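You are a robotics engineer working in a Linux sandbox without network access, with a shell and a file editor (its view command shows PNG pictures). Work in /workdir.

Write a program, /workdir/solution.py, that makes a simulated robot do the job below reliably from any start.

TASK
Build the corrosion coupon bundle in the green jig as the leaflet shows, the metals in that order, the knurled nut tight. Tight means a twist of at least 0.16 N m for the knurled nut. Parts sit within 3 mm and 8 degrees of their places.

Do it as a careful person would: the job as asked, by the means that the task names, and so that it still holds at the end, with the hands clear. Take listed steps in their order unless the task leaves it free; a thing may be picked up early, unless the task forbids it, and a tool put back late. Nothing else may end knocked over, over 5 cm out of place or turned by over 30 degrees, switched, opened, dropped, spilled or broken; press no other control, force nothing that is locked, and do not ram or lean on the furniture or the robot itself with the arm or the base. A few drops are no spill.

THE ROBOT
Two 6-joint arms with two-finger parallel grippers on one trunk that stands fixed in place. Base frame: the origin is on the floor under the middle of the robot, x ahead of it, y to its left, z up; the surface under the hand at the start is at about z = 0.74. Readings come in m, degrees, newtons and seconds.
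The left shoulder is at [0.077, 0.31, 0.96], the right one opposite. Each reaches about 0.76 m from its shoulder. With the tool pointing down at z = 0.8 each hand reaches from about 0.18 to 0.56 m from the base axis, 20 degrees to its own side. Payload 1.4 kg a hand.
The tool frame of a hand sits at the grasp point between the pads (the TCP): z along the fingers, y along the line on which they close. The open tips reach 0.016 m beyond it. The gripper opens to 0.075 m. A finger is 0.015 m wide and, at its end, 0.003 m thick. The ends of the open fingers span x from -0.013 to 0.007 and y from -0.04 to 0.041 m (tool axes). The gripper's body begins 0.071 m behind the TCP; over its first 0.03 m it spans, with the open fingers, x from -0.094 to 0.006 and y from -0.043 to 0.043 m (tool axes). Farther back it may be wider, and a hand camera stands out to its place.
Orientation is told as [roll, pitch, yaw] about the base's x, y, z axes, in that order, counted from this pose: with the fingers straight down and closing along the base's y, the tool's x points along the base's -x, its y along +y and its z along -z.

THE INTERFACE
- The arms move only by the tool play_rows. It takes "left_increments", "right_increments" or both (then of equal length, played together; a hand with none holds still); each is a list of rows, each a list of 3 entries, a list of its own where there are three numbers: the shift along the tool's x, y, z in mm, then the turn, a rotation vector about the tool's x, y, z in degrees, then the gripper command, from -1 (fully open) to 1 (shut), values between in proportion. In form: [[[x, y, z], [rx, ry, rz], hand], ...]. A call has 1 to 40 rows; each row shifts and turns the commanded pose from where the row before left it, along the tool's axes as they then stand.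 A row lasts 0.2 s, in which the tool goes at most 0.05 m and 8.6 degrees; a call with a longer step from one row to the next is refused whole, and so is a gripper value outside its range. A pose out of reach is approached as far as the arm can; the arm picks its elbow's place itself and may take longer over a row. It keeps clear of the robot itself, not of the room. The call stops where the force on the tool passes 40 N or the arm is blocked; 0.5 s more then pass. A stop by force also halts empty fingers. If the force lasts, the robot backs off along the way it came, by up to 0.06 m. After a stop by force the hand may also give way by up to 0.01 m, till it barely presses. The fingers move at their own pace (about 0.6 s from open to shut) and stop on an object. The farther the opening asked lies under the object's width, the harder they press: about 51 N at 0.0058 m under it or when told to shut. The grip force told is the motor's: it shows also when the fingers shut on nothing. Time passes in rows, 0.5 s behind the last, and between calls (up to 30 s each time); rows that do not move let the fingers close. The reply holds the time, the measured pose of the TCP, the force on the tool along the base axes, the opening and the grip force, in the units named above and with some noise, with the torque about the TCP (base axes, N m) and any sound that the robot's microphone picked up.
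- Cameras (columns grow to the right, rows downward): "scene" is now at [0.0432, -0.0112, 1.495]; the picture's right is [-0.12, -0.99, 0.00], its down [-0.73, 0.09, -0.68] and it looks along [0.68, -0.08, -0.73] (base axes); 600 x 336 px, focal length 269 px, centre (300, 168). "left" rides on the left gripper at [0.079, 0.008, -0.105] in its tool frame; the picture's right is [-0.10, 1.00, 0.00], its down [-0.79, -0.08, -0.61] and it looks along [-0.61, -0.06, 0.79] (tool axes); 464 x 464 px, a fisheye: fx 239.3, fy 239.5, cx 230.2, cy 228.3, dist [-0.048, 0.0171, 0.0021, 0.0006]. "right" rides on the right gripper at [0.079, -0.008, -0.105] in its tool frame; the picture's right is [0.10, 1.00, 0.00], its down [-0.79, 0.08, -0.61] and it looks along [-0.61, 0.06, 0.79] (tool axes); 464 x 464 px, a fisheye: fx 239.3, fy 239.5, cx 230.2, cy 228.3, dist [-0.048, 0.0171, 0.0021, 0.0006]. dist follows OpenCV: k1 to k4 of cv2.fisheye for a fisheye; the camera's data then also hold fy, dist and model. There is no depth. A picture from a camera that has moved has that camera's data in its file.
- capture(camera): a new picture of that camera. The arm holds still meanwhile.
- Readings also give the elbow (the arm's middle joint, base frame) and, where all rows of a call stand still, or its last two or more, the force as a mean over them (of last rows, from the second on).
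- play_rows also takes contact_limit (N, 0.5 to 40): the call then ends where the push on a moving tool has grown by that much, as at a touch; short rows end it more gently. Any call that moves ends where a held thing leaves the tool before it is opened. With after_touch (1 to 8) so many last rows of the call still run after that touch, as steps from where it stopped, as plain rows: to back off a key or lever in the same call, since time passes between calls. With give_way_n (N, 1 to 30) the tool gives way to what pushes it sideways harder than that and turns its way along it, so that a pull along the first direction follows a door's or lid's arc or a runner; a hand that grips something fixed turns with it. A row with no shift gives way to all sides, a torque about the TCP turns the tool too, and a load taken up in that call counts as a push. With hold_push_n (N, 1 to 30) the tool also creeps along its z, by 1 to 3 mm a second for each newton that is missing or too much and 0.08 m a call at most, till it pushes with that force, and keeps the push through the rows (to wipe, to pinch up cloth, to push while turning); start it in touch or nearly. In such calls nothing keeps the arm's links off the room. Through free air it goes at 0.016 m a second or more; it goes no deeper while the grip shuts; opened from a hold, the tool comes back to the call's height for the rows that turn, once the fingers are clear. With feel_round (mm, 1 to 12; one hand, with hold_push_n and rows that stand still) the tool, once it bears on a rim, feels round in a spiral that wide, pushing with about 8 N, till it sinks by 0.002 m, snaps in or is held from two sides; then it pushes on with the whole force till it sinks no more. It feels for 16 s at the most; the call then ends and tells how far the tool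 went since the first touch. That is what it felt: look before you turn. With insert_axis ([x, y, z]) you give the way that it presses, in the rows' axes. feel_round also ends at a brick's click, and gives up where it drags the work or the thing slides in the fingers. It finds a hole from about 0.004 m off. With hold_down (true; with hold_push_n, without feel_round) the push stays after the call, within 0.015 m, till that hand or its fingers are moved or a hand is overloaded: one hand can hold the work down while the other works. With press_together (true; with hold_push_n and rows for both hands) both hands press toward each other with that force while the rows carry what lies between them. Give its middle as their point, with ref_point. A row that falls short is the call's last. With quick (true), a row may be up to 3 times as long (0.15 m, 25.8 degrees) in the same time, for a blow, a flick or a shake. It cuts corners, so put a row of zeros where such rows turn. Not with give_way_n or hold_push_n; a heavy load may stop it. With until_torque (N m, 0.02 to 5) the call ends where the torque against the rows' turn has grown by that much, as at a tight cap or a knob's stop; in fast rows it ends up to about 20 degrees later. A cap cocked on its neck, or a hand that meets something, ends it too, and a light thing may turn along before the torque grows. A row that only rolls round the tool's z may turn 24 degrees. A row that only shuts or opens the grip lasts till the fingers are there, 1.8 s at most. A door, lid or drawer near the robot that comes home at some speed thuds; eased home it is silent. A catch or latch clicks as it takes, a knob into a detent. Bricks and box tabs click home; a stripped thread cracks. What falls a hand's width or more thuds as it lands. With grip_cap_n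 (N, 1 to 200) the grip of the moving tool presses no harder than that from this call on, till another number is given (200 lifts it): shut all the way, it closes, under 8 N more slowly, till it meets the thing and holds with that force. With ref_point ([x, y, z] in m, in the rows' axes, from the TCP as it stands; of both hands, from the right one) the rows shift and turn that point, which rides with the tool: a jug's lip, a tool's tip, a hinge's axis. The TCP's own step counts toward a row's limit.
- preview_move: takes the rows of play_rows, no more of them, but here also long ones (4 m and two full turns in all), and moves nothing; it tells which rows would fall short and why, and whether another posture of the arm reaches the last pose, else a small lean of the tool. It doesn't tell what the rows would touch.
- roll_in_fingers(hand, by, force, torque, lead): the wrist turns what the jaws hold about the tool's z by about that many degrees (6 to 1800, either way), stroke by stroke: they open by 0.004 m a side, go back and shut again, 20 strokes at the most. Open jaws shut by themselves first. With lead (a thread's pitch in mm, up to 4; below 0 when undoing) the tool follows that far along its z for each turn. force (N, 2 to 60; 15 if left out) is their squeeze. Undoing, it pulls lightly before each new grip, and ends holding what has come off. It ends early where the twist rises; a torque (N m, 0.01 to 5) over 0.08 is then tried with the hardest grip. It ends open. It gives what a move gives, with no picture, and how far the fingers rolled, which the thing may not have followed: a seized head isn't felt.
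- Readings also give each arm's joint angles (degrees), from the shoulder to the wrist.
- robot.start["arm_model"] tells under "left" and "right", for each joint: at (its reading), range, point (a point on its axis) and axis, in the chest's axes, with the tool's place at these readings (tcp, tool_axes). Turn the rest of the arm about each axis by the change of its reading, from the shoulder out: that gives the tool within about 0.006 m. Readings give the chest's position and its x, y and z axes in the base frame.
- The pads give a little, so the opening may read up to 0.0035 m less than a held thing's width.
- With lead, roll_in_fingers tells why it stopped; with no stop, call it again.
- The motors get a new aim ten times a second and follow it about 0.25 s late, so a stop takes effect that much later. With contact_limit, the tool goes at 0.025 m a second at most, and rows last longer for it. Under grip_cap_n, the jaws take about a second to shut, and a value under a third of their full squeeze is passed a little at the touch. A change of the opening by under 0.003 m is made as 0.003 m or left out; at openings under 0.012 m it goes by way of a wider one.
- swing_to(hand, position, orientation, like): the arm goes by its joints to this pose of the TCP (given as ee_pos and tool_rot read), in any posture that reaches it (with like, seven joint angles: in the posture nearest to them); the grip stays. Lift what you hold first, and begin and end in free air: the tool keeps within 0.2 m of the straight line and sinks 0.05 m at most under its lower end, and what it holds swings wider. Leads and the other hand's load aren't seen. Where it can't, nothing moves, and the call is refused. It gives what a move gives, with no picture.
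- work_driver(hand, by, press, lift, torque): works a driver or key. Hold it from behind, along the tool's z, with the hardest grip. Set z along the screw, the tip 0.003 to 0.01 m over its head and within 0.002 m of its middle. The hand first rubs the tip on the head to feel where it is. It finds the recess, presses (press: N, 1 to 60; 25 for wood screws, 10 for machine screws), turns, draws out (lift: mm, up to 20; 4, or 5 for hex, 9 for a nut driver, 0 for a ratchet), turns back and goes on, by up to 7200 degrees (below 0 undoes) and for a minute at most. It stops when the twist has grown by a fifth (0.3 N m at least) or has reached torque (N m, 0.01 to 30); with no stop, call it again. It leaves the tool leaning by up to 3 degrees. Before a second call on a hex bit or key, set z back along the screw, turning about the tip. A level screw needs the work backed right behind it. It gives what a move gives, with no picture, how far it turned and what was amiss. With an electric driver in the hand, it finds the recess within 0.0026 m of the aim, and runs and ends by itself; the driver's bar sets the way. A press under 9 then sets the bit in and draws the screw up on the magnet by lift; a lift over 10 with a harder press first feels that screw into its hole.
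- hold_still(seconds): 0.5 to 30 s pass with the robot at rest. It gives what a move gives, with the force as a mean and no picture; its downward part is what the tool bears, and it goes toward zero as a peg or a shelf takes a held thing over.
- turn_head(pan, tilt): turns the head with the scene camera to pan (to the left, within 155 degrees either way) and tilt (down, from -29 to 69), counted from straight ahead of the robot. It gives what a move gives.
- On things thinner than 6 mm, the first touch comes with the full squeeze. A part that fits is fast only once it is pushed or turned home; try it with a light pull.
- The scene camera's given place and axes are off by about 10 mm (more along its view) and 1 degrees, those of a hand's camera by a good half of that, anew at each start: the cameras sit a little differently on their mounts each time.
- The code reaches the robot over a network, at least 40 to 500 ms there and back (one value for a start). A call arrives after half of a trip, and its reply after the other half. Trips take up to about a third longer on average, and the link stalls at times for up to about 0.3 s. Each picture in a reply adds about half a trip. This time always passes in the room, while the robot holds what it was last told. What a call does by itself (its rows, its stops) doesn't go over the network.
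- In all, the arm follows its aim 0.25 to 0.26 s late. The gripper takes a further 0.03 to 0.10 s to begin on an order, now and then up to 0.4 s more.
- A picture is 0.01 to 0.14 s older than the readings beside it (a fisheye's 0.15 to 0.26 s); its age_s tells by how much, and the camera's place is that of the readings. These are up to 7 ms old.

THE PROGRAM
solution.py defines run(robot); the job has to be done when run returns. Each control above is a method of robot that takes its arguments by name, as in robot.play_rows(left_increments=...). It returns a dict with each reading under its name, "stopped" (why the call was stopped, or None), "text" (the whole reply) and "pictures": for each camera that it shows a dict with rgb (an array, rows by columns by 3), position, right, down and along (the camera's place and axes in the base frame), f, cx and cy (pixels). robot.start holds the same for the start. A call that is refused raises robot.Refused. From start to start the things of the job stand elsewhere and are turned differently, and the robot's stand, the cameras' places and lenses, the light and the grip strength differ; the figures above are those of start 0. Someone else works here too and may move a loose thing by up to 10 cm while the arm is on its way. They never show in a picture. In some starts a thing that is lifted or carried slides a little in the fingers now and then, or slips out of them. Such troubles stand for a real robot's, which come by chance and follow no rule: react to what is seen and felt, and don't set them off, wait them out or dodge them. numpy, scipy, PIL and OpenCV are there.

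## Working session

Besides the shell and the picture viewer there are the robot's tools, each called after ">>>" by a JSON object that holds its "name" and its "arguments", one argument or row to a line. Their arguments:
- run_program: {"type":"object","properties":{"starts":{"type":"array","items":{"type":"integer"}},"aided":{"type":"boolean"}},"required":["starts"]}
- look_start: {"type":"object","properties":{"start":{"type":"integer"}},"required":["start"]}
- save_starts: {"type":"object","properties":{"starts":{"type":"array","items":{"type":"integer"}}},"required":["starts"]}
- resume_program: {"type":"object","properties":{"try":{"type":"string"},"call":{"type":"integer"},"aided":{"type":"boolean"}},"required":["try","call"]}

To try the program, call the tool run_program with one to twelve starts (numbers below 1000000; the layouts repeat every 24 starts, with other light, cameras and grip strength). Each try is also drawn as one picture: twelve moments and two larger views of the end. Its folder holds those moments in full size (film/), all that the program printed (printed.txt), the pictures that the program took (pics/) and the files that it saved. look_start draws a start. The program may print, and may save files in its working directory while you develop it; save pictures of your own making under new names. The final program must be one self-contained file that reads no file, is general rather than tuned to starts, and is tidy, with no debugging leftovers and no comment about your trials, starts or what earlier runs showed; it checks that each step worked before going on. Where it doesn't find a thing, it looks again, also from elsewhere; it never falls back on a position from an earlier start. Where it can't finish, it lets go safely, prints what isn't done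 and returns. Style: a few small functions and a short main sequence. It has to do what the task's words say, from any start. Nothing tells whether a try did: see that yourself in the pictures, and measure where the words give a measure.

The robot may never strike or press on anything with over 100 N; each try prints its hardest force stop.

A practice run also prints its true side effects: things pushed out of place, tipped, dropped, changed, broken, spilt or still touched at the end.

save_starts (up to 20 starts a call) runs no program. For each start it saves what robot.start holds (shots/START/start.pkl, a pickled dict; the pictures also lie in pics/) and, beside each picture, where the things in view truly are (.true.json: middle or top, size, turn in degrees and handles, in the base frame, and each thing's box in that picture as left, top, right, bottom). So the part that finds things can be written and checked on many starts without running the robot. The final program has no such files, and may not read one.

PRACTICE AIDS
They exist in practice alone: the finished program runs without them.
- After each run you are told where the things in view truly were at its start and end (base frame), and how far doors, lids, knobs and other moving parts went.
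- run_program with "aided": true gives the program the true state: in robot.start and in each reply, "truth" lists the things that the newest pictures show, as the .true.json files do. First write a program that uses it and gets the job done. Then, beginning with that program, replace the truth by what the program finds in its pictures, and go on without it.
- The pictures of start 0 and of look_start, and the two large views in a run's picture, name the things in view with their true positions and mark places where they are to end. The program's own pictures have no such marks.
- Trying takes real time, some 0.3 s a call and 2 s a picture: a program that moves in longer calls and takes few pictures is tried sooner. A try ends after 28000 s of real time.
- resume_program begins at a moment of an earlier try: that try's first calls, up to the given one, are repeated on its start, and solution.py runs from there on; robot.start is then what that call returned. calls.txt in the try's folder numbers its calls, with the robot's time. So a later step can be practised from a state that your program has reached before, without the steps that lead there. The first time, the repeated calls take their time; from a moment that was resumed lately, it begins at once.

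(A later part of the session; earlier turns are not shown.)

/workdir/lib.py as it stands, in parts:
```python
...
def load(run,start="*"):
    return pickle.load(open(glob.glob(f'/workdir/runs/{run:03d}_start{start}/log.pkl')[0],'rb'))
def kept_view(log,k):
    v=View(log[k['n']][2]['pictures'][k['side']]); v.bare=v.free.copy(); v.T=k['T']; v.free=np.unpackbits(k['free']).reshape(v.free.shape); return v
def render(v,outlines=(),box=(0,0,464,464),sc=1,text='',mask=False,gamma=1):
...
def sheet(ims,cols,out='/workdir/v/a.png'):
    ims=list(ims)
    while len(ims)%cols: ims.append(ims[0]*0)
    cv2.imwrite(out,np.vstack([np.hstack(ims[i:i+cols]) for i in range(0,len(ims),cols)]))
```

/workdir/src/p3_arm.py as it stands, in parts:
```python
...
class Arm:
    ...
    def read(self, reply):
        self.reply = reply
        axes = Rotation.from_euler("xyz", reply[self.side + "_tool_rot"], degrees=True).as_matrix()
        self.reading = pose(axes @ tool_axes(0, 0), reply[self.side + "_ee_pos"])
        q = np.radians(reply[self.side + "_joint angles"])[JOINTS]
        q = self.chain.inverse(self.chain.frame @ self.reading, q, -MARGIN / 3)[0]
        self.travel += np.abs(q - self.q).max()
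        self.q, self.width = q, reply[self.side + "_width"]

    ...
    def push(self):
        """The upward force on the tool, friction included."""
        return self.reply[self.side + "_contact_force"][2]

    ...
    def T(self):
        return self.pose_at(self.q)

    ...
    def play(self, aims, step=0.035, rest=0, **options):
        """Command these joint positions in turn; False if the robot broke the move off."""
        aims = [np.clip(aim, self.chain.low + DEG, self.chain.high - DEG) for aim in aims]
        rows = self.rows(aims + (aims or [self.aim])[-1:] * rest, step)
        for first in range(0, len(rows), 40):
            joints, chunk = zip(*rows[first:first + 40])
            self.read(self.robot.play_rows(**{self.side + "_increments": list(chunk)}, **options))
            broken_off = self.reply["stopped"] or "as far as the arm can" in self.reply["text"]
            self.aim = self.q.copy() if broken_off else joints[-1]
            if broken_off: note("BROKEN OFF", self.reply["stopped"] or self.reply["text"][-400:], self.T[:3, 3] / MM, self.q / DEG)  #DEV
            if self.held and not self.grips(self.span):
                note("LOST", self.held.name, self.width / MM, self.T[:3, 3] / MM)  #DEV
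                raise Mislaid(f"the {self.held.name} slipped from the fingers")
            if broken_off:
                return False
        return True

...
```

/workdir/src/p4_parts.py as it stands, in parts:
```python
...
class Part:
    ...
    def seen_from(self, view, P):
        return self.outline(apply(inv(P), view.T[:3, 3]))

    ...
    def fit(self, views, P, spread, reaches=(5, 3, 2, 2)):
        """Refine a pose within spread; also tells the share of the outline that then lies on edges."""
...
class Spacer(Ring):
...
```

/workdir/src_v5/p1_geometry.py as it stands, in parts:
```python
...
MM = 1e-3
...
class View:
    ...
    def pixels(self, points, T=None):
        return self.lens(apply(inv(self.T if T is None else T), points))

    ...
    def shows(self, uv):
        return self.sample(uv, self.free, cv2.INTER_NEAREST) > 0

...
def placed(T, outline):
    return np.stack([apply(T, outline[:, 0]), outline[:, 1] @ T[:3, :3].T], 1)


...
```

```bash
cd /workdir && grep -v -E "^\[[0-9]+\] (fit|locate|hover|over|hold|lowered|entered|gripped)" runs/030_start118/notes.txt | cut -c1-220 | head -120; cat lib.py show.py
```

```text
[7] mount 1.0 [  9.1  -2.7 -19.    2.  -10.   -1.1]
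[12] mount 0.99 [ 1.7  1.6 -5.5  4.7 -2.3  0.3]
[42] colours [-3.2 -1.5 48.7 -6.6 13.8] [-7.5 -9.5 45.8 -4.6 47.8] [ -50.  -134.1  -47.9    8.2  -14.2]
[42] stock spacer [-155.   236.9   -0. ] 2 0.85
[42] stock spacer [-107.2  -28.8    0. ] 2 0.85
[42] stock spacer [ 66.3 407.1   0. ] 2 0.94
[42] stock spacer [193.4  90.3   0. ] 2 0.83
[42] stock spacer [201.6  12.7  -0. ] 2 0.59
[42] stock knurled nut [ 104.9 -258.7    0. ] 2 0.8
[42] CHECKPOINT 75
[42] PLAN tie rod [   6. -125.    3.] right 20 lean/yaw/end [18. 15. 15.] 6 False
[65] SEATED tie rod 0.94 true-est tie r [-0.2 -1.3  0. ] tilt 1
[65] CHECKPOINT 116
[65] PLAN end plate [   6. -185.   24.] right 130 lean/yaw/end [21. 90.  0.] 51 False
[85] SEATED end plate 0.86 true-est end p [-1.9 -0.8  0.2] tilt 0
[85] CHECKPOINT 154
[85] PLAN spacer [-108.   -27.1    0.2] right 26 lean/yaw/end [21. 30.  0.] 14 True
[108] SEATED spacer 0.76 true-est space [-2.5  0.2  0.8] tilt 0
[108] CHECKPOINT 204
[108] PLAN copper coupon [  6. 235.  24.] left 133 lean/yaw/end [ 24. -90.   0.] 51 False
[132] SEATED copper coupon 0.61 true-est coppe [-0.8  0.3  0.4] tilt 0
[132] CHECKPOINT 250
[132] PLAN spacer [-155.5  237.     0.8] left 29 lean/yaw/end [ 21. -15. -15.] 14 True
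[151] BLOCKED [ 3.3 -2.2 -0.4]
[161] SEATED spacer 0.77 true-est space [-0.6  0.7  1. ] tilt 0
[161] CHECKPOINT 304
[161] PLAN lead coupon [  6. 119.  24.] left 132 lean/yaw/end [ 24. -90.   0.] 51 False
[184] SEATED lead coupon 0.59 true-est lead  [-0.3  0.1  0.5] tilt 0
[184] CHECKPOINT 342
[184] PLAN spacer [ 67.  407.7  -0.3] left 29 lean/yaw/end [ 21.  15. -15.] 14 True
[211] SEATED spacer 0.83 true-est space [-0.9  0.2  0.9] tilt 0
[211] CHECKPOINT 394
[211] PLAN brass coupon [  6. 351.  24.] left 133 lean/yaw/end [24. 90.  0.] 51 False
[232] SEATED brass coupon 0.73 true-est brass [-0.6  0.2  0.5] tilt 0
[232] CHECKPOINT 430
[232] DRAW spacer [193.7  89.9  -0.1] left 4 lean/yaw/end [ 54.  -18.3   0. ] 0 None
[244] bears [  6.7   1.2  -1.2  -1.9 -18.1   7.4] 5.4
[245] drawn [-38.8  17.5  -0.   -4.6 -37.   10.7] 0.4
[247] now [152.9 105.5   1.9] true-est space [-2.9  0.5 -1.9] tilt 0
[247] FERRY spacer [152.9 105.5   1.9] left 33 lean/yaw/end [ 39. -15.   0.] 14 True
[264] put down [ 1.1 -0.3  1.7  4.5 -9.3  7. ] 7.6 [ -1.  -1. 100.]
[266] PLAN spacer [-168.    14.8    0. ] right 26 lean/yaw/end [21. 45.  0.] 14 True
[285] BLOCKED [ 3.5  0.9 -0.1]
[290] BLOCKED [ 2.7  1.  -0.2]
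[297] BLOCKED [ 4.2  3.  -0.6]
[304] BLOCKED [ 1.8  0.1 -0.6]
[316] SEATED spacer 0.71 true-est space [-2.6 -0.4  0.7] tilt 0
[316] CHECKPOINT 600
[316] PLAN iron coupon [  6. 177.  24.] left 133 lean/yaw/end [ 24. -90.   0.] 51 False
[340] SEATED iron coupon 0.53 true-est iron  [-0.6 -0.3  0.5] tilt 0
[340] CHECKPOINT 642
[381] stock spacer [201.6  12.4   0.1] 2 0.48
[381] stock spacer [201.8  11.9   0. ] 2 0.44
[423] stock spacer [201.7  12.6   0. ] 2 0.48
[423] stock spacer [201.6  12.2   0. ] 2 0.5
[423] stock spacer [ 166.2 -279.2    0. ] 2 0.43
[423] TROUBLE no spacer was found where the fingers can take it
import glob,pickle
exec(compile(''.join(open(f).read() for f in sorted(glob.glob('/workdir/src/p*.py')))+open('/workdir/src/dev.py').read(),'solution.py','exec'))
def load(run,start="*"):
    return pickle.load(open(glob.glob(f'/workdir/runs/{run:03d}_start{start}/log.pkl')[0],'rb'))
def kept_view(log,k):
    v=View(log[k['n']][2]['pictures'][k['side']]); v.bare=v.free.copy(); v.T=k['T']; v.free=np.unpackbits(k['free']).reshape(v.free.shape); return v
def render(v,outlines=(),box=(0,0,464,464),sc=1,text='',mask=False,gamma=1):
    im=(255*(v.rgb[...,::-1]/255)**gamma).astype(np.uint8).copy()
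    if mask: im[v.free==0]=im[v.free==0]//2+np.array([60,0,0],np.uint8)
    M=np.array([[sc,0,-box[0]*sc],[0,sc,-box[1]*sc]],float)
    im=cv2.warpAffine(im,M,(int((box[2]-box[0])*sc),int((box[3]-box[1])*sc)),flags=cv2.INTER_CUBIC)
    for i,o in enumerate(outlines):
        for p in o:
            if np.abs(p).max()<3000: cv2.circle(im,tuple(int(x) for x in (p-box[:2])*sc*16),int(10+2*sc),[(0,0,255),(0,255,255),(255,0,255),(255,255,0)][i%4],-1,cv2.LINE_AA,4)
    cv2.putText(im,text,(4,14),0,0.5,(0,255,255),1)
    return im
def sheet(ims,cols,out='/workdir/v/a.png'):
    ims=list(ims)
    while len(ims)%cols: ims.append(ims[0]*0)
    cv2.imwrite(out,np.vstack([np.hstack(ims[i:i+cols]) for i in range(0,len(ims),cols)]))
from lib import *
import sys
# show.py run first:last [cols scale box]
log,kept=load(*[int(x) for x in sys.argv[1].split('_')])
sel=sys.argv[2]
if ':' in sel:
    a,b=[int(x) for x in sel.split(':')]; ks=[k for k in kept if a<=k['n']<=b]
else: ks=[k for k in kept if k['n'] in [int(x) for x in sel.split(',')]]
cols=int(sys.argv[3]) if len(sys.argv)>3 else 4
sc=float(sys.argv[4]) if len(sys.argv)>4 else 1
box=[int(x) for x in sys.argv[5].split(',')] if len(sys.argv)>5 else (0,0,464,340)
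raw=os.environ.get('RAW')
sheet([render(kept_view(log,k),[] if raw else k['outlines'],box,sc,str(k['n'])+k['side'][0],mask=bool(os.environ.get('MASK')),gamma=float(os.environ.get('G',1))) for k in ks],cols)
```

```bash
cd /workdir && grep -v -E "^\[[0-9]+\] (fit|locate)" runs/030_start114/notes.txt | cut -c1-200 | awk '/stroke/{p=1} p' | head -70; tail -5 runs/030_start114/calls.txt | cut -c1-200
```

```text
[571] stroke right [ 12.   90.9 -39.1]
[574] knot 0 True [ 0.4 -1.7 -4.6] twist 0.04 push -0.1 width 50.0
[576] knot 1 True [-0.1 -1.6 -5.8] twist 0.06 push -0.3 width 50.0
[577] knot 2 True [-0.9 -0.7 -5.1] twist 0.0 push -1.8 width 50.0
[579] knot 3 True [ 3.9 -0.3 -0.7] twist 0.01 push 0.9 width 50.0
[580] knot 4 True [ 2.1 -0.2 -2.6] twist 0.05 push 0.1 width 50.0
[582] knot 0 True [ 0.1 -1.   0.4] twist 0.02 push 0.1 width 50.0
[584] knot 1 True [ 0.8 -0.1  1.4] twist 0.01 push 0.5 width 50.0
[585] knot 2 True [ 1.4 -0.  -0. ] twist 0.02 push -2.2 width 50.0
[587] knot 3 True [0.  0.2 0.1] twist 0.02 push -1.2 width 50.0
[588] knot 4 True [ 1.8 -0.2  1.2] twist 0.02 push 0.5 width 50.0
[590] knot 0 True [-1.3 -0.5  0.3] twist 0.03 push -0.3 width 50.0
[592] knot 4 True [1.8 0.7 1.8] twist 0.07 push 1.4 width 23.0
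[594] knot 0 True [ 0.9 -0.1 -0.1] twist 0.06 push -0.5 width 44.0
[596] knot 4 True [1.7 1.  1.7] twist 0.03 push 0.6 width 24.5
[598] knot 0 True [ 0.8 -0.3 -0.8] twist 0.02 push -0.4 width 43.5
[600] knot 4 True [ 1.4 -0.3  1.6] twist 0.07 push 5.4 width 23.2
[602] knot 0 True [ 0.5  1.  -0. ] twist 0.02 push -0.3 width 44.2
[604] knot 4 True [2.5 0.1 1.4] twist 0.07 push 1.6 width 24.8
[606] knot 0 True [-0.2  0.5  0.3] twist 0.02 push 0.8 width 43.7
[608] knot 4 True [2.6 0.6 1.5] twist 0.04 push 3.9 width 23.2
[610] knot 0 True [-0.2  1.  -0.7] twist 0.04 push -0.2 width 44.2
[612] knot 4 True [3.3 0.2 2.1] twist 0.07 push 1.2 width 24.8
[614] knot 0 True [-1.8  1.2 -0.2] twist 0.05 push -0.5 width 43.7
[616] knot 4 True [2.9 1.2 1.6] twist 0.02 push 2.8 width 23.2
[618] knot 0 True [ 0.5  1.6 -0.1] twist 0.04 push -0.7 width 44.2
[620] knot 4 True [2.3 1.2 1.5] twist 0.07 push 2.3 width 24.5
[622] knot 0 True [ 0.7  1.5 -0.2] twist 0.01 push -0.4 width 43.5
[624] knot 4 True [2.4 1.2 1.3] twist 0.08 push 3.0 width 23.2
[626] knot 0 True [ 0.2  1.  -1. ] twist 0.04 push -1.1 width 44.2
[628] knot 4 True [2.3 1.3 1.3] twist 0.02 push 6.0 width 24.8
[630] knot 0 True [ 3.6 11.2  1.1] twist -0.02 push 0.2 width 43.7
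[631] knot 0 True [2.9 9.8 0.6] twist -0.04 push 1.3 width 43.7
[632] knot 0 True [1.8 8.6 0.2] twist -0.03 push 1.5 width 43.7
[633] knot 0 True [1.3 7.5 1.2] twist -0.04 push 0.3 width 43.7
[634] TROUBLE the nut is not on the rod
633 1335.3 s play_rows
634 1336.5 s play_rows
635 1337.2 s play_rows
636 1338.2 s play_rows
637 1343.6 s play_rows
```

```bash
cd /workdir && cat > t1.py <<'E'
from lib import *
log,kept=load(30,114)
for n in range(620,638):
    name,k,r=log[n]
    s='right'
    print(n,name,len(k.get(s+'_increments',[])),r['t'],np.array(r[s+'_ee_pos'])*1000,r[s+'_tool_rot'],r[s+'_contact_force'],r[s+'_moment'],r[s+'_width'],r[s+'_joint angles'],r['stopped'])
    t=r['text']
    for key in ('sound','heard','thud','click'):
        if key in t: print('   ',t[t.find(key)-20:t.find(key)+100].replace('\n',' '))
print(log[630][2]['text'])
print([ (t['name'],t['centre'],t.get('turn')) for t in log[589][2]['truth']])
E
OMP_NUM_THREADS=1 python t1.py; ls runs/030_start114; cat runs/030_start114/printed.txt
```

```text
620 play_rows 16 1302.0 [ 501.4 -101.9  848.6] [-2.8, -10.7, -36.9] [-5.4, -4.0, 2.3] [0.02, -0.06, 0.07] 0.0245 [23.4, 56.9, 0.0, 49.3, 71.0, 100.7, 60.2] None
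621 play_rows 1 1302.9 [ 500.2 -102.5  847. ] [-3.2, -10.5, -38.8] [-6.8, -3.8, -0.8] [-0.01, -0.04, 0.03] 0.0435 [23.3, 57.3, 0.0, 48.8, 71.8, 100.8, 62.3] None
622 play_rows 21 1307.9 [ 506.9 -105.1  849.8] [2.6, -11.3, 77.4] [7.3, 2.7, -0.4] [0.02, 0.03, 0.01] 0.0435 [24.1, 57.1, 0.0, 48.5, 69.7, 79.5, -53.2] None
623 play_rows 1 1309.4 [ 507.  -105.2  851. ] [2.4, -11.2, 76.6] [-5.2, -1.3, -0.4] [0.04, 0.02, 0.02] 0.0232 [24.1, 56.9, 0.0, 48.6, 69.5, 79.6, -52.3] None
624 play_rows 16 1313.2 [ 501.5 -101.9  848.3] [-2.9, -10.7, -37.0] [-6.1, -3.2, 3.0] [-0.01, -0.05, 0.08] 0.0232 [23.4, 57.0, 0.0, 49.0, 71.1, 100.7, 60.3] None
625 play_rows 1 1314.2 [ 498.2 -102.5  845.2] [-3.4, -10.4, -38.6] [-1.9, -1.1, 0.4] [-0.03, -0.01, 0.03] 0.0442 [23.4, 57.0, 0.0, 49.7, 71.4, 100.8, 62.1] None
626 play_rows 21 1319.1 [ 506.4 -105.6  849. ] [2.6, -11.2, 78.1] [7.7, 2.4, -1.1] [0.0, 0.04, 0.04] 0.0442 [24.1, 57.0, 0.0, 48.9, 69.5, 79.4, -53.8] None
627 play_rows 1 1320.1 [ 506.6 -105.7  849. ] [2.4, -11.2, 77.0] [8.2, 3.1, -1.2] [0.01, 0.07, 0.04] 0.0248 [24.1, 56.7, 0.0, 49.5, 68.9, 79.6, -52.7] None
628 play_rows 16 1324.2 [ 501.4 -101.8  847.5] [-2.9, -10.7, -38.3] [5.7, 2.8, 6.0] [-0.02, -0.01, 0.02] 0.0248 [23.4, 57.2, 0.0, 48.9, 71.4, 100.8, 61.6] None
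629 play_rows 1 1325.2 [ 498.9 -102.4  845.1] [-3.3, -10.5, -38.4] [2.2, 1.3, 1.1] [0.01, 0.03, 0.03] 0.0437 [23.4, 57.0, 0.0, 49.9, 71.1, 100.8, 61.9] None
630 play_rows 21 1330.1 [509.8 -95.5 850.8] [2.3, -13.9, 78.1] [7.1, 5.4, 0.2] [0.06, 0.05, -0.02] 0.0437 [24.2, 56.9, 0.0, 48.7, 68.0, 77.4, -53.5] None
631 play_rows 5 1332.0 [509.1 -97.  850.4] [2.2, -13.6, 78.2] [7.4, 6.3, 1.3] [0.08, 0.08, -0.04] 0.0437 [24.2, 56.5, 0.0, 49.5, 67.7, 77.8, -53.5] None
632 play_rows 5 1333.6 [508.  -98.1 850.1] [2.6, -13.4, 78.0] [7.3, 6.5, 1.5] [0.08, 0.08, -0.03] 0.0437 [24.2, 56.7, 0.0, 49.3, 68.2, 77.7, -53.5] None
633 play_rows 5 1335.3 [507.5 -99.2 851.1] [2.8, -13.4, 77.7] [6.4, 6.9, 0.3] [0.09, 0.06, -0.04] 0.0437 [24.0, 56.5, 0.0, 49.3, 68.4, 77.6, -53.4] None
634 play_rows 1 1336.5 [ 503.6 -103.1  851.2] [3.3, -12.0, 75.9] [5.6, 6.2, 2.1] [0.05, 0.09, 0.0] 0.0 [24.0, 56.4, 0.0, 49.5, 69.2, 78.6, -51.7] None
635 play_rows 0 1337.2 [ 503.8 -103.4  851.2] [3.2, -11.9, 75.9] [6.1, 5.6, 1.8] [0.05, 0.03, -0.02] 0.0 [24.0, 56.4, 0.0, 49.5, 69.2, 78.7, -51.7] None
636 play_rows 1 1338.2 [ 501.8 -103.1  851.3] [3.9, -11.9, 75.7] [-9.6, 0.8, -0.9] [0.02, 0.02, -0.02] 0.0118 [24.0, 56.6, 0.0, 49.1, 70.0, 78.3, -51.6] None
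637 play_rows 24 1343.6 [ 269.  -473.7 1053.7] [-6.4, -10.2, 0.5] [2.6, -0.8, 2.3] [0.04, -0.06, 0.04] 0.012 [-34.8, -1.2, 0.0, 88.2, 81.0, 89.4, -34.7] None
t: 1330.1
left_ee_pos: [0.2664, 0.4759, 1.0601]
left_tool_rot: [7.0, -9.7, -0.3]
left_contact_force: [0.8, -0.3, -0.2]
left_moment: [0.02, 0.02, 0.0]
left_width: 0.0747
left_grasp_force: 0.0
left_joint angles: [-35.0, -0.9, 0.0, 86.5, 82.4, 90.2, -34.8]
left_elbow: [0.0731, 0.309, 1.2241]
right_ee_pos: [0.5098, -0.0955, 0.8508]
right_tool_rot: [2.3, -13.9, 78.1]
right_contact_force: [7.1, 5.4, 0.2]
right_moment: [0.06, 0.05, -0.02]
right_width: 0.0437
right_grasp_force: 0.2
right_joint angles: [24.2, 56.9, 0.0, 48.7, 68.0, 77.4, -53.5]
right_elbow: [0.28, -0.2008, 1.1041]
right joints allow a turn about the tool's z of: [170.0, -60.0]
chest position: [0.0002, 0.0001, 0.96]
chest axes: [[1.0, 0.0, 0.0], [0.0, 1.0, -0.0001], [0.0, 0.0001, 1.0]]
head pan, tilt: [-2.3, 58.2]
[('tie rod', [0.505, -0.1, 0.795], None), ('end plate', [0.505, -0.1, 0.762], None), ('copper coupon', [0.505, -0.099, 0.773], None), ('lead coupon', [0.505, -0.099, 0.784], None), ('brass coupon', [0.505, -0.1, 0.795], None), ('iron coupon', [0.505, -0.1, 0.806], None), ('aluminium coupon', [0.504, -0.1, 0.817], None), ('end plate', [0.504, -0.1, 0.828], None), ('knurled nut', [0.505, -0.1, 0.843], None), ('leaflet', [0.798, 0.249, 0.873], None)]
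calls.txt
cp_103.pkl
cp_150.pkl
cp_173.pkl
cp_216.pkl
cp_242.pkl
cp_283.pkl
cp_307.pkl
cp_355.pkl
cp_401.pkl
cp_42.pkl
cp_457.pkl
cp_530.pkl
cp_549.pkl
cp_571.pkl
cp_63.pkl
cp_83.pkl
film
film.png
first_views.pkl
log.pkl
notes.txt
pics
printed.txt
solution.py
Not done: the nut is not on the rod. Built in so far: tie rod, end plate, spacer, copper coupon, spacer, lead coupon, spacer, brass coupon, spacer, iron coupon, spacer, aluminium coupon, spacer, end plate, knurled nut.
calls 638 real s 2406 cpu 299
```

View /workdir/runs/030_start114/film.png

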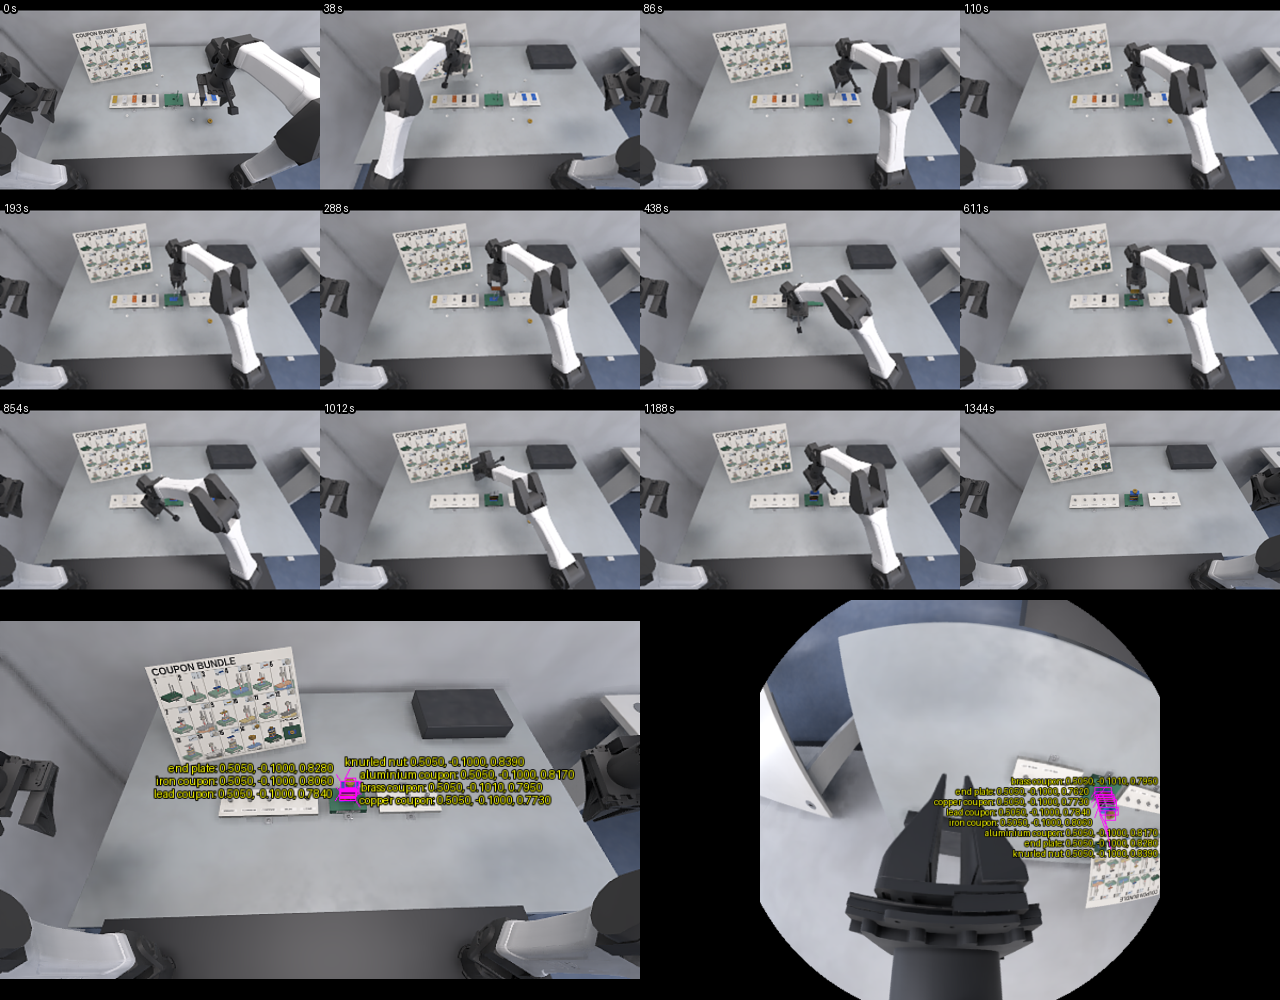

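```bash
cd /workdir && grep -v -E "^\[[0-9]+\] (fit|locate|hover|stock)" runs/030_start100/notes.txt | cut -c1-160 | tail -95
```

```text
[438] SEATED knurled nut 0.83 true-est knurl [-1.2 -0.8  0.4] tilt 0
[438] CHECKPOINT 820
[438] stroke left [ 12.   34.8 -95.2]
[442] knot 0 True [-3.4  1.1 -5.7] twist 0.07 push -0.2 width 50.2
[444] knot 1 True [-3.5  2.2 -7.9] twist 0.04 push 0.9 width 50.2
[445] knot 2 True [-1.   0.9 -3. ] twist 0.04 push 1.9 width 50.2
[447] knot 3 True [-0.7  0.7 -2.6] twist 0.05 push 1.2 width 50.2
[448] knot 4 True [-0.6  0.9 -3.3] twist 0.05 push -0.4 width 50.2
[450] knot 0 True [-0.4  1.  -0.9] twist 0.04 push -0.2 width 50.2
[452] knot 1 True [ 0.5  0.  -0.2] twist 0.08 push -0.5 width 50.2
[453] knot 2 True [ 0.4  0.4 -1. ] twist 0.04 push -0.8 width 50.2
[455] knot 3 True [ 0.7 -0.2 -0.4] twist 0.03 push -0.3 width 50.2
[456] knot 4 True [ 0.9 -0.7 -0.5] twist 0.02 push 2.1 width 50.2
[458] knot 0 True [0.7 0.6 0. ] twist 0.02 push -0.2 width 50.2
[460] knot 4 True [ 0.7 -0.5  1.4] twist 0.08 push -0.2 width 24.3
[462] knot 0 True [0.2 0.5 0.3] twist 0.04 push 0.9 width 44.5
[464] knot 4 True [ 1.9 -2.   1.3] twist 0.1 push 0.5 width 24.1
[466] knot 0 True [-0.3  1.4 -0. ] twist 0.02 push -0.8 width 44.3
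[468] knot 4 True [ 1.1 -1.4  2.8] twist 0.07 push 1.5 width 24.3
[470] knot 0 True [ 1.1 -0.  -0.2] twist 0.01 push 0.7 width 44.5
[472] knot 4 True [ 1.4 -2.2  2. ] twist 0.09 push 0.7 width 23.9
[474] knot 0 True [0.6 0.3 0.1] twist 0.0 push 0.0 width 43.9
[476] knot 4 True [ 1.3 -1.6  1.7] twist 0.1 push 5.8 width 24.5
[478] knot 0 True [1.1 0.6 0.4] twist 0.0 push -1.6 width 44.5
[480] knot 4 True [ 1.4 -1.6  1.7] twist 0.08 push 0.5 width 23.2
[482] knot 0 True [0.7 0.4 0.2] twist 0.0 push 0.3 width 44.3
[484] knot 4 True [ 1.3 -1.5  1.3] twist 0.05 push -0.5 width 24.7
[486] knot 0 True [-0.4  1.5 -0.9] twist 0.03 push -0.4 width 43.7
[488] knot 4 True [ 1.2 -1.1  1.9] twist 0.06 push 1.4 width 23.4
[490] knot 0 True [ 1.2 -0.3 -0.4] twist 0.0 push 0.1 width 44.3
[492] knot 4 True [ 1.8 -1.1  1. ] twist 0.04 push 1.0 width 24.5
[494] knot 0 True [ 2.5 -0.3  1.4] twist 0.03 push 0.7 width 43.5
[495] knot 0 True [ 0.4  0.1 -0.5] twist 0.06 push 0.0 width 43.5
[497] knot 4 True [ 1.7 -0.9  1.1] twist 0.06 push 0.1 width 24.1
[499] knot 0 True [ 0.5  1.6 -0.4] twist 0.06 push 0.2 width 44.1
[501] knot 4 True [ 2.9 -1.6  2.1] twist 0.08 push 7.2 width 24.1
[503] knot 0 True [0.6 0.8 0.1] twist 0.06 push -0.3 width 44.1
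[505] knot 4 True [ 3.  -0.7  1. ] twist 0.05 push 0.3 width 24.5
[507] knot 0 True [ 1.9 -0.1 -1.6] twist 0.01 push -0.5 width 43.5
[509] knot 4 True [ 2.6 -1.7  1.5] twist 0.04 push -0.2 width 23.4
[511] knot 0 True [ 2.5 -0.9  4.3] twist 0.05 push -0.9 width 44.3
[512] knot 0 True [ 0.2  0.4 -0.7] twist 0.06 push -1.8 width 44.3
[514] knot 4 True [3.  0.1 2. ] twist 0.07 push 6.2 width 24.7
[516] knot 0 True [ 1.7 -0.   0.9] twist 0.04 push 0.4 width 43.7
[518] knot 4 True [ 2.7 -0.4  1. ] twist 0.04 push -0.3 width 23.2
[520] knot 0 True [ 0.8  0.9 -0.9] twist 0.03 push 0.9 width 44.1
[522] knot 4 True [3.7 1.  1.4] twist 0.17 push 4.2 width 24.5
[524] knot 0 True [-0.1  0.9 -1.4] twist 0.09 push -0.3 width 43.5
[526] BROKEN OFF stopped in row 8 (left hand): the torque grew by the amount asked; the commanded pose is now the measured one [  0.8   2.3 110.1] [29.4 56.8 48
[526] knot 4 False [ 0.5 -0.7  2.8] twist -0.05 push 3.4 width 23.2
[528] knot 0 True [-4.  -4.5  3.6] twist 0.03 push 0.5 width 44.3
[529] knot 0 True [-1.9 -2.5  2.6] twist 0.04 push -0.3 width 44.3
[530] knot 0 True [-1.9 -1.8  1.5] twist 0.0 push -0.9 width 44.3
[532] tighten 2.4 0.01 0.06 23.2 -3.1
[533] tighten 2.8 0.01 0.06 23.2 0.2
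[534] tighten 3.2 0.04 0.06 23.2 1.3
[535] tighten 3.6 0.05 0.06 23.2 1.9
[536] tighten 4.0 -0.02 0.06 23.2 2.0
[537] tighten 4.4 0.07 0.06 23.2 2.3
[538] tighten 4.8 0.02 0.06 23.2 -4.2
[539] tighten 5.2 0.04 0.06 23.2 1.0
[540] tighten 5.6 0.06 0.06 23.2 0.6
[541] tighten 6.0 0.08 0.06 23.2 1.7
[542] tighten 6.4 0.12 0.06 23.2 1.2
[543] tighten 6.8 0.04 0.06 23.2 -0.8
[544] tighten 7.2 0.08 0.06 23.2 2.4
[546] knot 0 True [-1.5 -0.8  0.9] twist 0.02 push -0.5 width 44.1
[548] tighten 2.4 -0.02 0.06 23.9 -0.4
[549] tighten 2.8 0.02 0.06 23.9 0.4
[550] tighten 3.2 0.04 0.06 23.9 0.4
[551] tighten 3.6 0.01 0.06 23.9 0.5
[552] tighten 4.0 0.01 0.06 23.9 0.6
[553] tighten 4.4 0.02 0.06 23.9 0.1
[554] tighten 4.8 0.0 0.06 23.9 0.2
[555] tighten 5.2 0.0 0.06 23.9 -0.4
[556] tighten 5.6 0.01 0.06 23.9 0.4
[557] tighten 6.0 0.01 0.06 23.9 -0.9
[558] tighten 6.4 -0.01 0.06 23.9 0.9
[559] tighten 6.8 0.03 0.06 23.9 0.0
[560] tighten 7.2 0.01 0.06 23.9 0.2
[562] knot 0 True [-1.8 -0.6  0.1] twist 0.05 push 0.7 width 44.1
[564] knot 4 True [ 0.6 -0.7  3.6] twist 0.08 push 0.9 width 24.5
[566] knot 0 True [-0.5 -1.2  1.2] twist 0.08 push -0.9 width 43.5
[568] BROKEN OFF stopped in row 15 (left hand): the torque grew by the amount asked; the commanded pose is now the measured one [ -0.1   2.4 111.6] [ 30.3  57.6
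[568] knot 4 False [-0.3 -0.5  3. ] twist -0.04 push 4.1 width 23.2
[570] knot 0 True [-0.9 -1.   0.1] twist 0.03 push -0.4 width 44.1
[572] tighten 2.4 -0.02 0.06 23.4 -0.1
[573] tighten 2.8 0.04 0.06 23.2 0.5
[574] tighten 3.2 0.11 0.06 23.2 -0.4
[575] tighten 3.6 0.15 0.06 23.0 0.1
[576] tighten 4.0 0.2 0.06 23.0 -0.1
[577] tighten 4.4 0.25 0.06 23.0 -0.1
[578] tighten 4.8 0.3 0.06 23.0 0.6
[581] NUT 0.3025 [ 0.1  0.  90.7] 0.8636363636363636 true-est knurl [-1.1 -0.1 -0.2] tilt 1
[581] TOP [ 0.9  1.1 86.1] -2.9974388242686745 0.30701754385964913
```

```bash
cd /workdir && for s in 100 101 107 109 112 98 103 117 114; do echo == $s; awk '/stroke/{p=1} p' runs/030_start$s/notes.txt | grep -E "locate|NUT|TOP|stroke" | cut -c1-130; awk '/stroke/{p=1} p' runs/030_start$s/notes.txt | grep -c "knot 0"; done
```

```text
== 100
[438] stroke left [ 12.   34.8 -95.2]
[441] locate 0 0.79 292 [-1.  -0.2  0.5  1.5 -2.7 -0. ] [2.9 3.3 3.6] [0.6 0.2 0.2]
[443] locate 0 0.82 268 [-1.8  0.1 -1.9  4.4 -4.5 33.4] [1.8 1.9 2. ] [0.3 0.1 0.2]
[446] locate 0 0.62 242 [  0.1  -0.6   2.3   9.9 -25.1  10.4] [3.  3.4 3.7] [0.3 0.3 0.3]
[449] locate 0 0.78 209 [-1.   1.  -1.2 -8.3 -7.5 17.8] [4.  4.4 4.8] [0.2 0.2 0.2]
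[451] locate 0 0.81 268 [ -0.6  -0.9   0.2   7.7 -10.6  26. ] [2.7 2.9 3.2] [0.3 0.1 0.2]
[454] locate 0 0.61 238 [-0.2 -0.6 -1.8  6.9  7.1 16.2] [2.5 2.8 3. ] [0.3 0.2 0.2]
[457] locate 0 0.75 207 [ 0.5  0.6  0.7 -2.7 -7.4  8.6] [2.6 3.  3.2] [0.2 0.3 0.2]
[581] locate 0 0.78 288 [-0.1  0.2  0.5  3.5 -8.6 -0.2] [2.6 2.9 3.2] [0.5 0.2 0.2]
[581] NUT 0.3025 [ 0.1  0.  90.7] 0.8636363636363636 true-est knurl [-1.1 -0.1 -0.2] tilt 1
[581] TOP [ 0.9  1.1 86.1] -2.9974388242686745 0.30701754385964913
28
== 101
[622] stroke right [ 12.   91.4 -38.6]
[624] locate 0 0.85 220 [ 0.5 -1.2  0.6  3.2 -7.7 -0.4] [3.5 4.1 4.3] [0.3 0.3 0.2]
[626] locate 0 0.83 210 [-0.7 -0.3 -0.4  4.4  1.1  2.5] [1.6 1.7 1.8] [0.2 0.2 0.2]
[629] locate 0 0.86 261 [-1.7  2.9 -0.4  0.9 -5.2  7.4] [2.4 2.6 2.8] [0.4 0.1 0.2]
[632] locate 0 0.78 253 [ 0.5 -0.3  1.2  4.8 -2.2  4.5] [3.3 3.8 4. ] [0.3 0.1 0.2]
[634] locate 0 0.81 207 [-0.6 -0.1 -0.2  4.1 -3.1 -5.1] [2.7 3.1 3.2] [0.2 0.2 0.2]
[637] locate 0 0.86 259 [-1.6  2.2 -0.1 -1.6 -5.  12.1] [2.3 2.6 2.7] [0.3 0.1 0.2]
[640] locate 0 0.75 246 [ 0.1  0.1  0.2  1.1 -4.6  4.4] [2.5 2.8 3. ] [0.3 0.1 0.2]
[731] locate 0 0.79 230 [ 3.1  1.5 -0.9  5.1 25.2  7. ] [2.7 3.1 3.2] [0.3 0.2 0.3]
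[731] NUT 0.32 [ 0.7 -1.1 89.9] 0.8484848484848485 true-est knurl [-0.7  1.1  0.6] tilt 0
[731] TOP [ 0.5 -0.  85.4] 2.277895454304097 0.5841584158415841
23
== 107
[444] stroke right [ 12.   95.2 -34.8]
[446] locate 0 0.85 219 [ 0.5 -1.1  1.4  0.9 -1.1 -2. ] [2.7 3.  3.3] [0.3 0.3 0.2]
[448] locate 0 0.85 220 [-0.4  0.5 -0.4  1.2 -0.8 -5.8] [1.7 1.8 1.9] [0.2 0.2 0.2]
[451] locate 0 0.8 250 [ 0.2  1.1  0.5  1.1 -5.4  1.2] [2.4 2.7 2.9] [0.4 0.1 0.2]
[454] locate 0 0.8 255 [-0.4  0.5  1.1  5.5  7.  -0.2] [3.7 4.1 4.6] [0.3 0.1 0.2]
[456] locate 0 0.86 213 [ 0.4 -0.7 -0.3 -0.3 -1.  -2.8] [2.7 3.  3.2] [0.2 0.2 0.2]
[459] locate 0 0.84 242 [-1.3  1.9 -0.2  2.  -4.5 -9.5] [2.3 2.6 2.8] [0.3 0.1 0.2]
[462] locate 0 0.76 250 [ 0.9 -0.1  2.1  0.2  1.3  4. ] [2.6 2.8 3.1] [0.3 0.1 0.2]
[559] locate 0 0.75 228 [ 0.6 -0.   0.8  5.4  6.   3.8] [2.7 3.1 3.4] [0.4 0.3 0.2]
[559] NUT 0.29500000000000004 [-0.  -0.4 90. ] 0.9090909090909091 true-est knurl [0.  0.4 0.5] tilt 0
[559] TOP [-0.5 -1.9 87.7] 0.19943442790006172 0.49504950495049505
26
== 109
[664] stroke right [ 12.  89. -41.]
[666] locate 0 0.8 218 [ 0.1 -1.8 -1.   0.2 -7.1  0.3] [3.5 4.  4.3] [0.3 0.3 0.2]
[668] locate 0 0.77 208 [-0.2  0.7  0.1 10.3 -6.3 -6.3] [1.6 1.7 1.8] [0.2 0.3 0.2]
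[671] locate 0 0.78 259 [-2.   1.9 -0.5  1.7 -0.7 -4.3] [2.4 2.7 2.9] [0.4 0.1 0.2]
[674] locate 0 0.78 246 [ 0.3 -2.   0.8 -0.2  3.7 -6. ] [3.5 4.  4.3] [0.3 0.1 0.2]
[676] locate 0 0.73 206 [-1.1  1.9 -0.2  6.4 -1.2  0.3] [2.7 3.1 3.3] [0.2 0.2 0.2]
[679] locate 0 0.84 254 [-0.8  1.1 -0.   0.4 -7.4 -6.2] [2.3 2.6 2.7] [0.4 0.1 0.2]
[682] locate 0 0.7 225 [ 0.6  0.3 -0.2  0.9  3.6 -2.7] [2.6 2.8 3. ] [0.3 0.1 0.2]
[781] locate 0 0.76 212 [-1.4  1.3  0.2  2.7 -5.1  6.5] [2.7 3.1 3.3] [0.4 0.2 0.2]
[781] NUT 0.2775 [-0.1  0.2 90.5] 0.8181818181818182 true-est knurl [ 0.1 -0.2  0. ] tilt 0
[781] TOP [ 0.  -0.7 87.1] -1.645086960409978 0.5526315789473685
26
== 112
[465] stroke left [ 24.   21.2 -88.8]
[467] locate 0 0.78 271 [ 0.5  0.1 -1.9  4.6  1.2 -0.3] [2.6 2.8 3.1] [0.4 0.1 0.2]
[469] locate 0 0.78 259 [-2.8 -1.6 -0.9  4.2  7.2 11.7] [1.6 1.6 1.7] [0.3 0.1 0.2]
[472] locate 0 0.64 212 [ 0.8 -0.5  0.2  3.6 13.7 -0.1] [2.5 2.7 3. ] [0.3 0.2 0.2]
[475] locate 0 0.69 198 [ -1.   -2.2   2.2  -5.  -11.7  -0.7] [4.4 4.9 5.6] [0.3 0.2 0.3]
[477] locate 0 0.76 255 [-0.6 -1.5 -0.6  3.4  0.1  2.3] [2.6 2.9 3.2] [0.3 0.1 0.2]
[480] locate 0 0.53 208 [-0.1 -1.   1.2 -0.2 -2.5  2.3] [2.4 2.6 2.9] [0.3 0.2 0.2]
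[480] locate 1 0.55 208 [-0.1 -1.1  1.3  0.5 -2.4  2.8] [2.4 2.6 2.9] [0.3 0.2 0.2]
[480] locate 2 0.58 208 [-0.2 -3.9 -0.2  4.4 -9.3  4.9] [2.4 2.6 2.9] [0.3 0.2 0.3]
[483] locate 0 0.72 205 [-1.1  1.5 -0.6  1.5  2.2  3.8] [2.6 2.9 3.2] [0.2 0.2 0.2]
[595] locate 0 0.76 262 [ 0.4 -0.7  0.5 -0.3 -2.1 -3.7] [2.7 3.  3.4] [0.4 0.1 0.2]
[595] NUT 0.3125 [-0.1 -0.  90.5] 0.8333333333333334 true-est knurl [ 0.1  0.  -0. ] tilt 0
[595] TOP [ 0.8 -0.3 86.1] 1.9985812746095744 0.7280701754385965
31
== 98
[444] stroke left [ 24.   19.8 -90.2]
[447] locate 0 0.79 273 [ 0.3 -0.2  1.3  1.8  1.3  0.2] [2.7 3.  3.4] [0.4 0.1 0.2]
[449] locate 0 0.79 261 [-0.7 -1.4 -0.9  1.2  1.  -1.6] [1.5 1.5 1.6] [0.3 0.1 0.2]
[452] locate 0 0.63 227 [-1.1 -1.6  1.2  4.4 -0.2 -3.6] [2.7 2.9 3.3] [0.4 0.2 0.3]
[455] locate 0 0.74 212 [-0.9  2.1 -1.4  2.  -0.8  0.4] [4.1 4.5 5.1] [0.3 0.2 0.3]
[457] locate 0 0.8 263 [-0.5 -1.7 -0.2 -1.3 -3.9 -6.4] [2.6 2.9 3.2] [0.3 0.1 0.2]
[460] locate 0 0.69 212 [-0.7 -0.5  0.8 -1.4 -1.7 -1.6] [2.5 2.7 3. ] [0.3 0.2 0.2]
[463] locate 0 0.71 196 [ 0.  -0.8  0.2  1.2 -6.7  2.2] [2.6 2.8 3.2] [0.2 0.2 0.3]
[571] locate 0 0.79 264 [ 0.2  0.3 -0.5  3.6  3.2  4.3] [2.7 3.  3.4] [0.3 0.1 0.2]
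[571] NUT 0.28500000000000003 [-0.   0.2 90.3] 0.9393939393939394 true-est knurl [ 0.  -0.2  0.2] tilt 0
[571] TOP [ 0.9  0.2 85.9] 1.6201309153999421 0.7894736842105263
27
== 103
[460] stroke right [ 21.   90.9 -34.1]
[462] locate 0 0.75 210 [-1.1  0.2  1.1  7.5 -7.8  0.4] [3.8 4.4 4.8] [0.2 0.3 0.3]
[464] locate 0 0.74 202 [ 0.4 -2.4 -1.3  3.   0.6  7.8] [1.6 1.7 1.7] [0.2 0.2 0.2]
[467] locate 0 0.82 235 [-0.3 -0.1  0.8  0.6 -8.2 13. ] [2.4 2.7 2.9] [0.3 0.1 0.2]
[470] locate 0 0.75 232 [ 3.4 -1.2  1.3 12.3 -5.   4.5] [3.4 4.  4.3] [0.4 0.2 0.2]
[472] locate 0 0.7 200 [-1.2 -0.  -0.5  1.2  1.9  4.9] [2.7 3.1 3.3] [0.2 0.2 0.2]
[475] locate 0 0.83 231 [-0.  -0.3 -0.6  0.7 -3.5  9.1] [2.3 2.6 2.8] [0.3 0.1 0.2]
[478] locate 0 0.7 226 [ 0.4  0.  -0.1  2.5 -0.2 10.3] [2.5 2.9 3. ] [0.3 0.2 0.2]
[573] locate 0 0.7 213 [-0.4  0.6 -0.   1.4 -1.  -1.6] [2.7 3.1 3.4] [0.3 0.3 0.3]
[573] NUT 0.28750000000000003 [-0.1  0.2 90.3] 0.8939393939393939 true-est knurl [ 0.1 -0.2  0.2] tilt 0
[573] TOP [-0.5 -1.6 87.7] -0.06334204887861469 0.45544554455445546
26
== 117
[392] stroke left [ 21.   23.3 -91.7]
[395] locate 0 0.82 284 [ 0.6 -0.2  1.2  0.2  3.3 -0. ] [2.8 3.  3.5] [0.4 0.1 0.2]
[397] locate 0 0.84 269 [  1.1  -1.2  -0.4  -0.5  -6.6 -13.4] [1.5 1.6 1.7] [0.3 0.1 0.2]
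[400] locate 0 0.61 222 [ -0.6  -2.3   0.6   3.2  -0.5 -14.9] [3.1 3.4 3.9] [0.3 0.2 0.2]
[403] locate 0 0.72 216 [-2.8  5.7 -2.6 13.2  9.7 -4.9] [4.2 4.5 5.2] [0.3 0.2 0.2]
[405] locate 0 0.85 266 [  0.3  -3.1   0.7  -2.7   0.3 -13.7] [2.7 2.9 3.3] [0.3 0.1 0.2]
[408] locate 0 0.62 222 [ 0.1  0.3 -0.2  4.4  4.1 -5.4] [2.6 2.7 3.1] [0.2 0.2 0.2]
[411] locate 0 0.73 199 [  0.4  -1.1  -0.2  -5.3 -13.8   6.4] [2.6 2.8 3.2] [0.2 0.2 0.2]
[533] locate 0 0.79 280 [-1.  -1.   0.9  1.1  2.5  2.4] [2.6 2.9 3.3] [0.4 0.1 0.2]
[533] NUT 0.31 [ 0.4  0.2 90. ] 0.9545454545454546 true-est knurl [-0.4 -0.2  0.5] tilt 0
[533] TOP [ 1.4  0.1 85.8] -0.097916497785669 0.7017543859649122
29
== 114
[571] stroke right [ 12.   90.9 -39.1]
[573] locate 0 0.8 215 [-0.9 -1.4 -0.4  5.7 -3.9  0.6] [3.5 4.  4.3] [0.3 0.3 0.2]
[575] locate 0 0.79 205 [-1.4  1.2 -1.   7.8 -4.2  3.4] [1.6 1.7 1.8] [0.2 0.2 0.2]
[578] locate 0 0.77 254 [-1.4  1.3 -0.8 -0.5 -4.5 31.3] [2.3 2.6 2.7] [0.4 0.1 0.2]
[581] locate 0 0.76 248 [ 1.1 -0.4  1.3  5.9  7.3 29.4] [3.4 3.9 4.1] [0.3 0.1 0.2]
[583] locate 0 0.78 203 [-0.8 -0.5 -1.1  0.8 -3.8 35.1] [2.7 3.1 3.2] [0.2 0.2 0.2]
[586] locate 0 0.8 254 [-1.4  1.2 -0.6  6.1 -3.5 13.3] [2.3 2.6 2.7] [0.4 0.1 0.2]
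[589] locate 0 0.71 245 [ 0.7  0.9 -0.8 -0.5 -0.1 12.5] [2.5 2.8 3. ] [0.3 0.1 0.2]
16
```

```bash
cd /workdir && OMP_NUM_THREADS=1 python show.py 30_100 443,449,451,457,581 3 1.8 130,60,370,300
```

```text
(no output)
```

View /workdir/v/a.png

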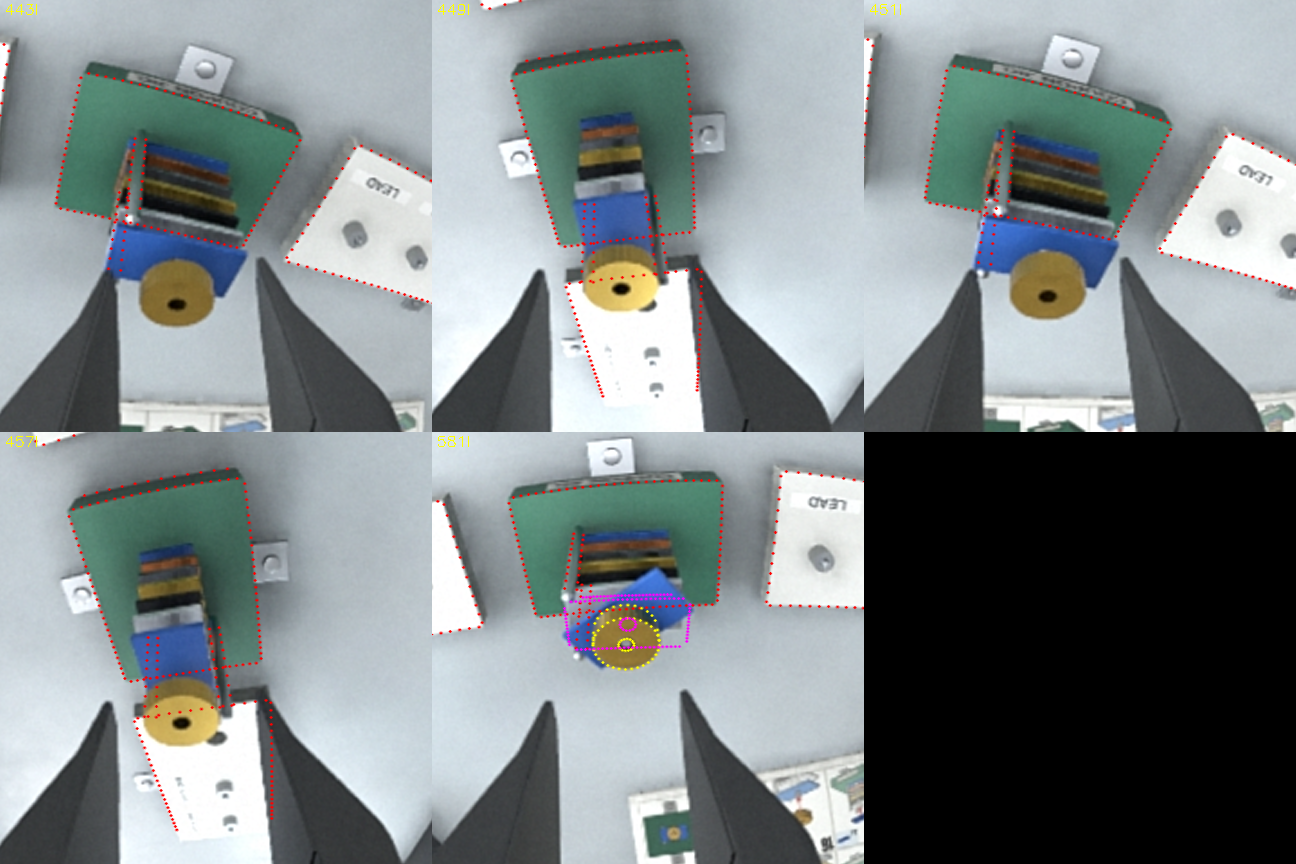

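```bash
cd /workdir && cat > t2.py <<'E'
from lib import *
log,kept=load(30,118)
ims=[]
for place in ([201.6,12.5,4],[166.2,-279.2,4]):
    p=np.array(place)*MM
    vs=[(k['n'],kept_view(log,k)) for k in kept if 341<=k['n']<=381]
    vs=[(n,v) for n,v in vs if v.shows(v.pixels(p))]
    vs.sort(key=lambda nv:np.linalg.norm(nv[1].T[:3,3]-p))
    for n,v in (vs+vs)[:6]:
        c=v.pixels(p); s=Spacer(p*[1,1,0])
        sh=s.fit([v],s.P,(2,2,.5,1,1,1),(2,2))
        ims.append(render(v,[v.pixels(placed(s.P,s.seen_from(v,s.P))[:,0])[::3]],np.r_[c-25,c+25],4,"%d d%d s%.2f"%(n,np.linalg.norm(v.T[:3,3]-p)*1000,sh[1]))[:199,:199])
        print(n,sh[0][:3,3]/MM,sh[1])
sheet(ims,6)
seen={}
for l in log:
    for t in l[2].get('truth') or []:
        if 'spacer' in t['name']: seen.setdefault(tuple(np.round(np.array(t['centre'][:2])*100)),(np.array(t['centre'])-[.505,0,.74])*1000)
print(*seen.values())
E
OMP_NUM_THREADS=1 python t2.py
```

```text
377 [203.2  10.5  -0. ] 0.24242424242424243
367 [200.8  11.3  -0.1] 0.2727272727272727
356 [201.8  11.8  -0. ] 0.8787878787878788
346 [201.7  12.4   0. ] 0.9393939393939394
369 [202.7  11.8  -0. ] 0.5151515151515151
348 [201.5  12.6  -0.1] 0.8636363636363636
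377 [ 167.1 -279.     0. ] 0.696969696969697
379 [ 166.5 -277.6    0.1] 0.3939393939393939
373 [ 166.  -280.1   -0. ] 0.30303030303030304
371 [ 166.3 -280.8   -0. ] 0.30303030303030304
369 [ 165.1 -278.2   -0.1] 0.25757575757575757
365 [ 167.3 -277.4   -0. ] 0.5303030303030303
[-108.  -27.    4.] [ 66. 407.   4.] [-156.  237.    4.] [ 165. -276.    4.] [202.  13.   4.] [194.  90.   4.] [ -1.  -1. 128.] [  1.  -3. 129.] [152. 105.   4.] [150. 106.   4.] [-170.   19.   33.]
```

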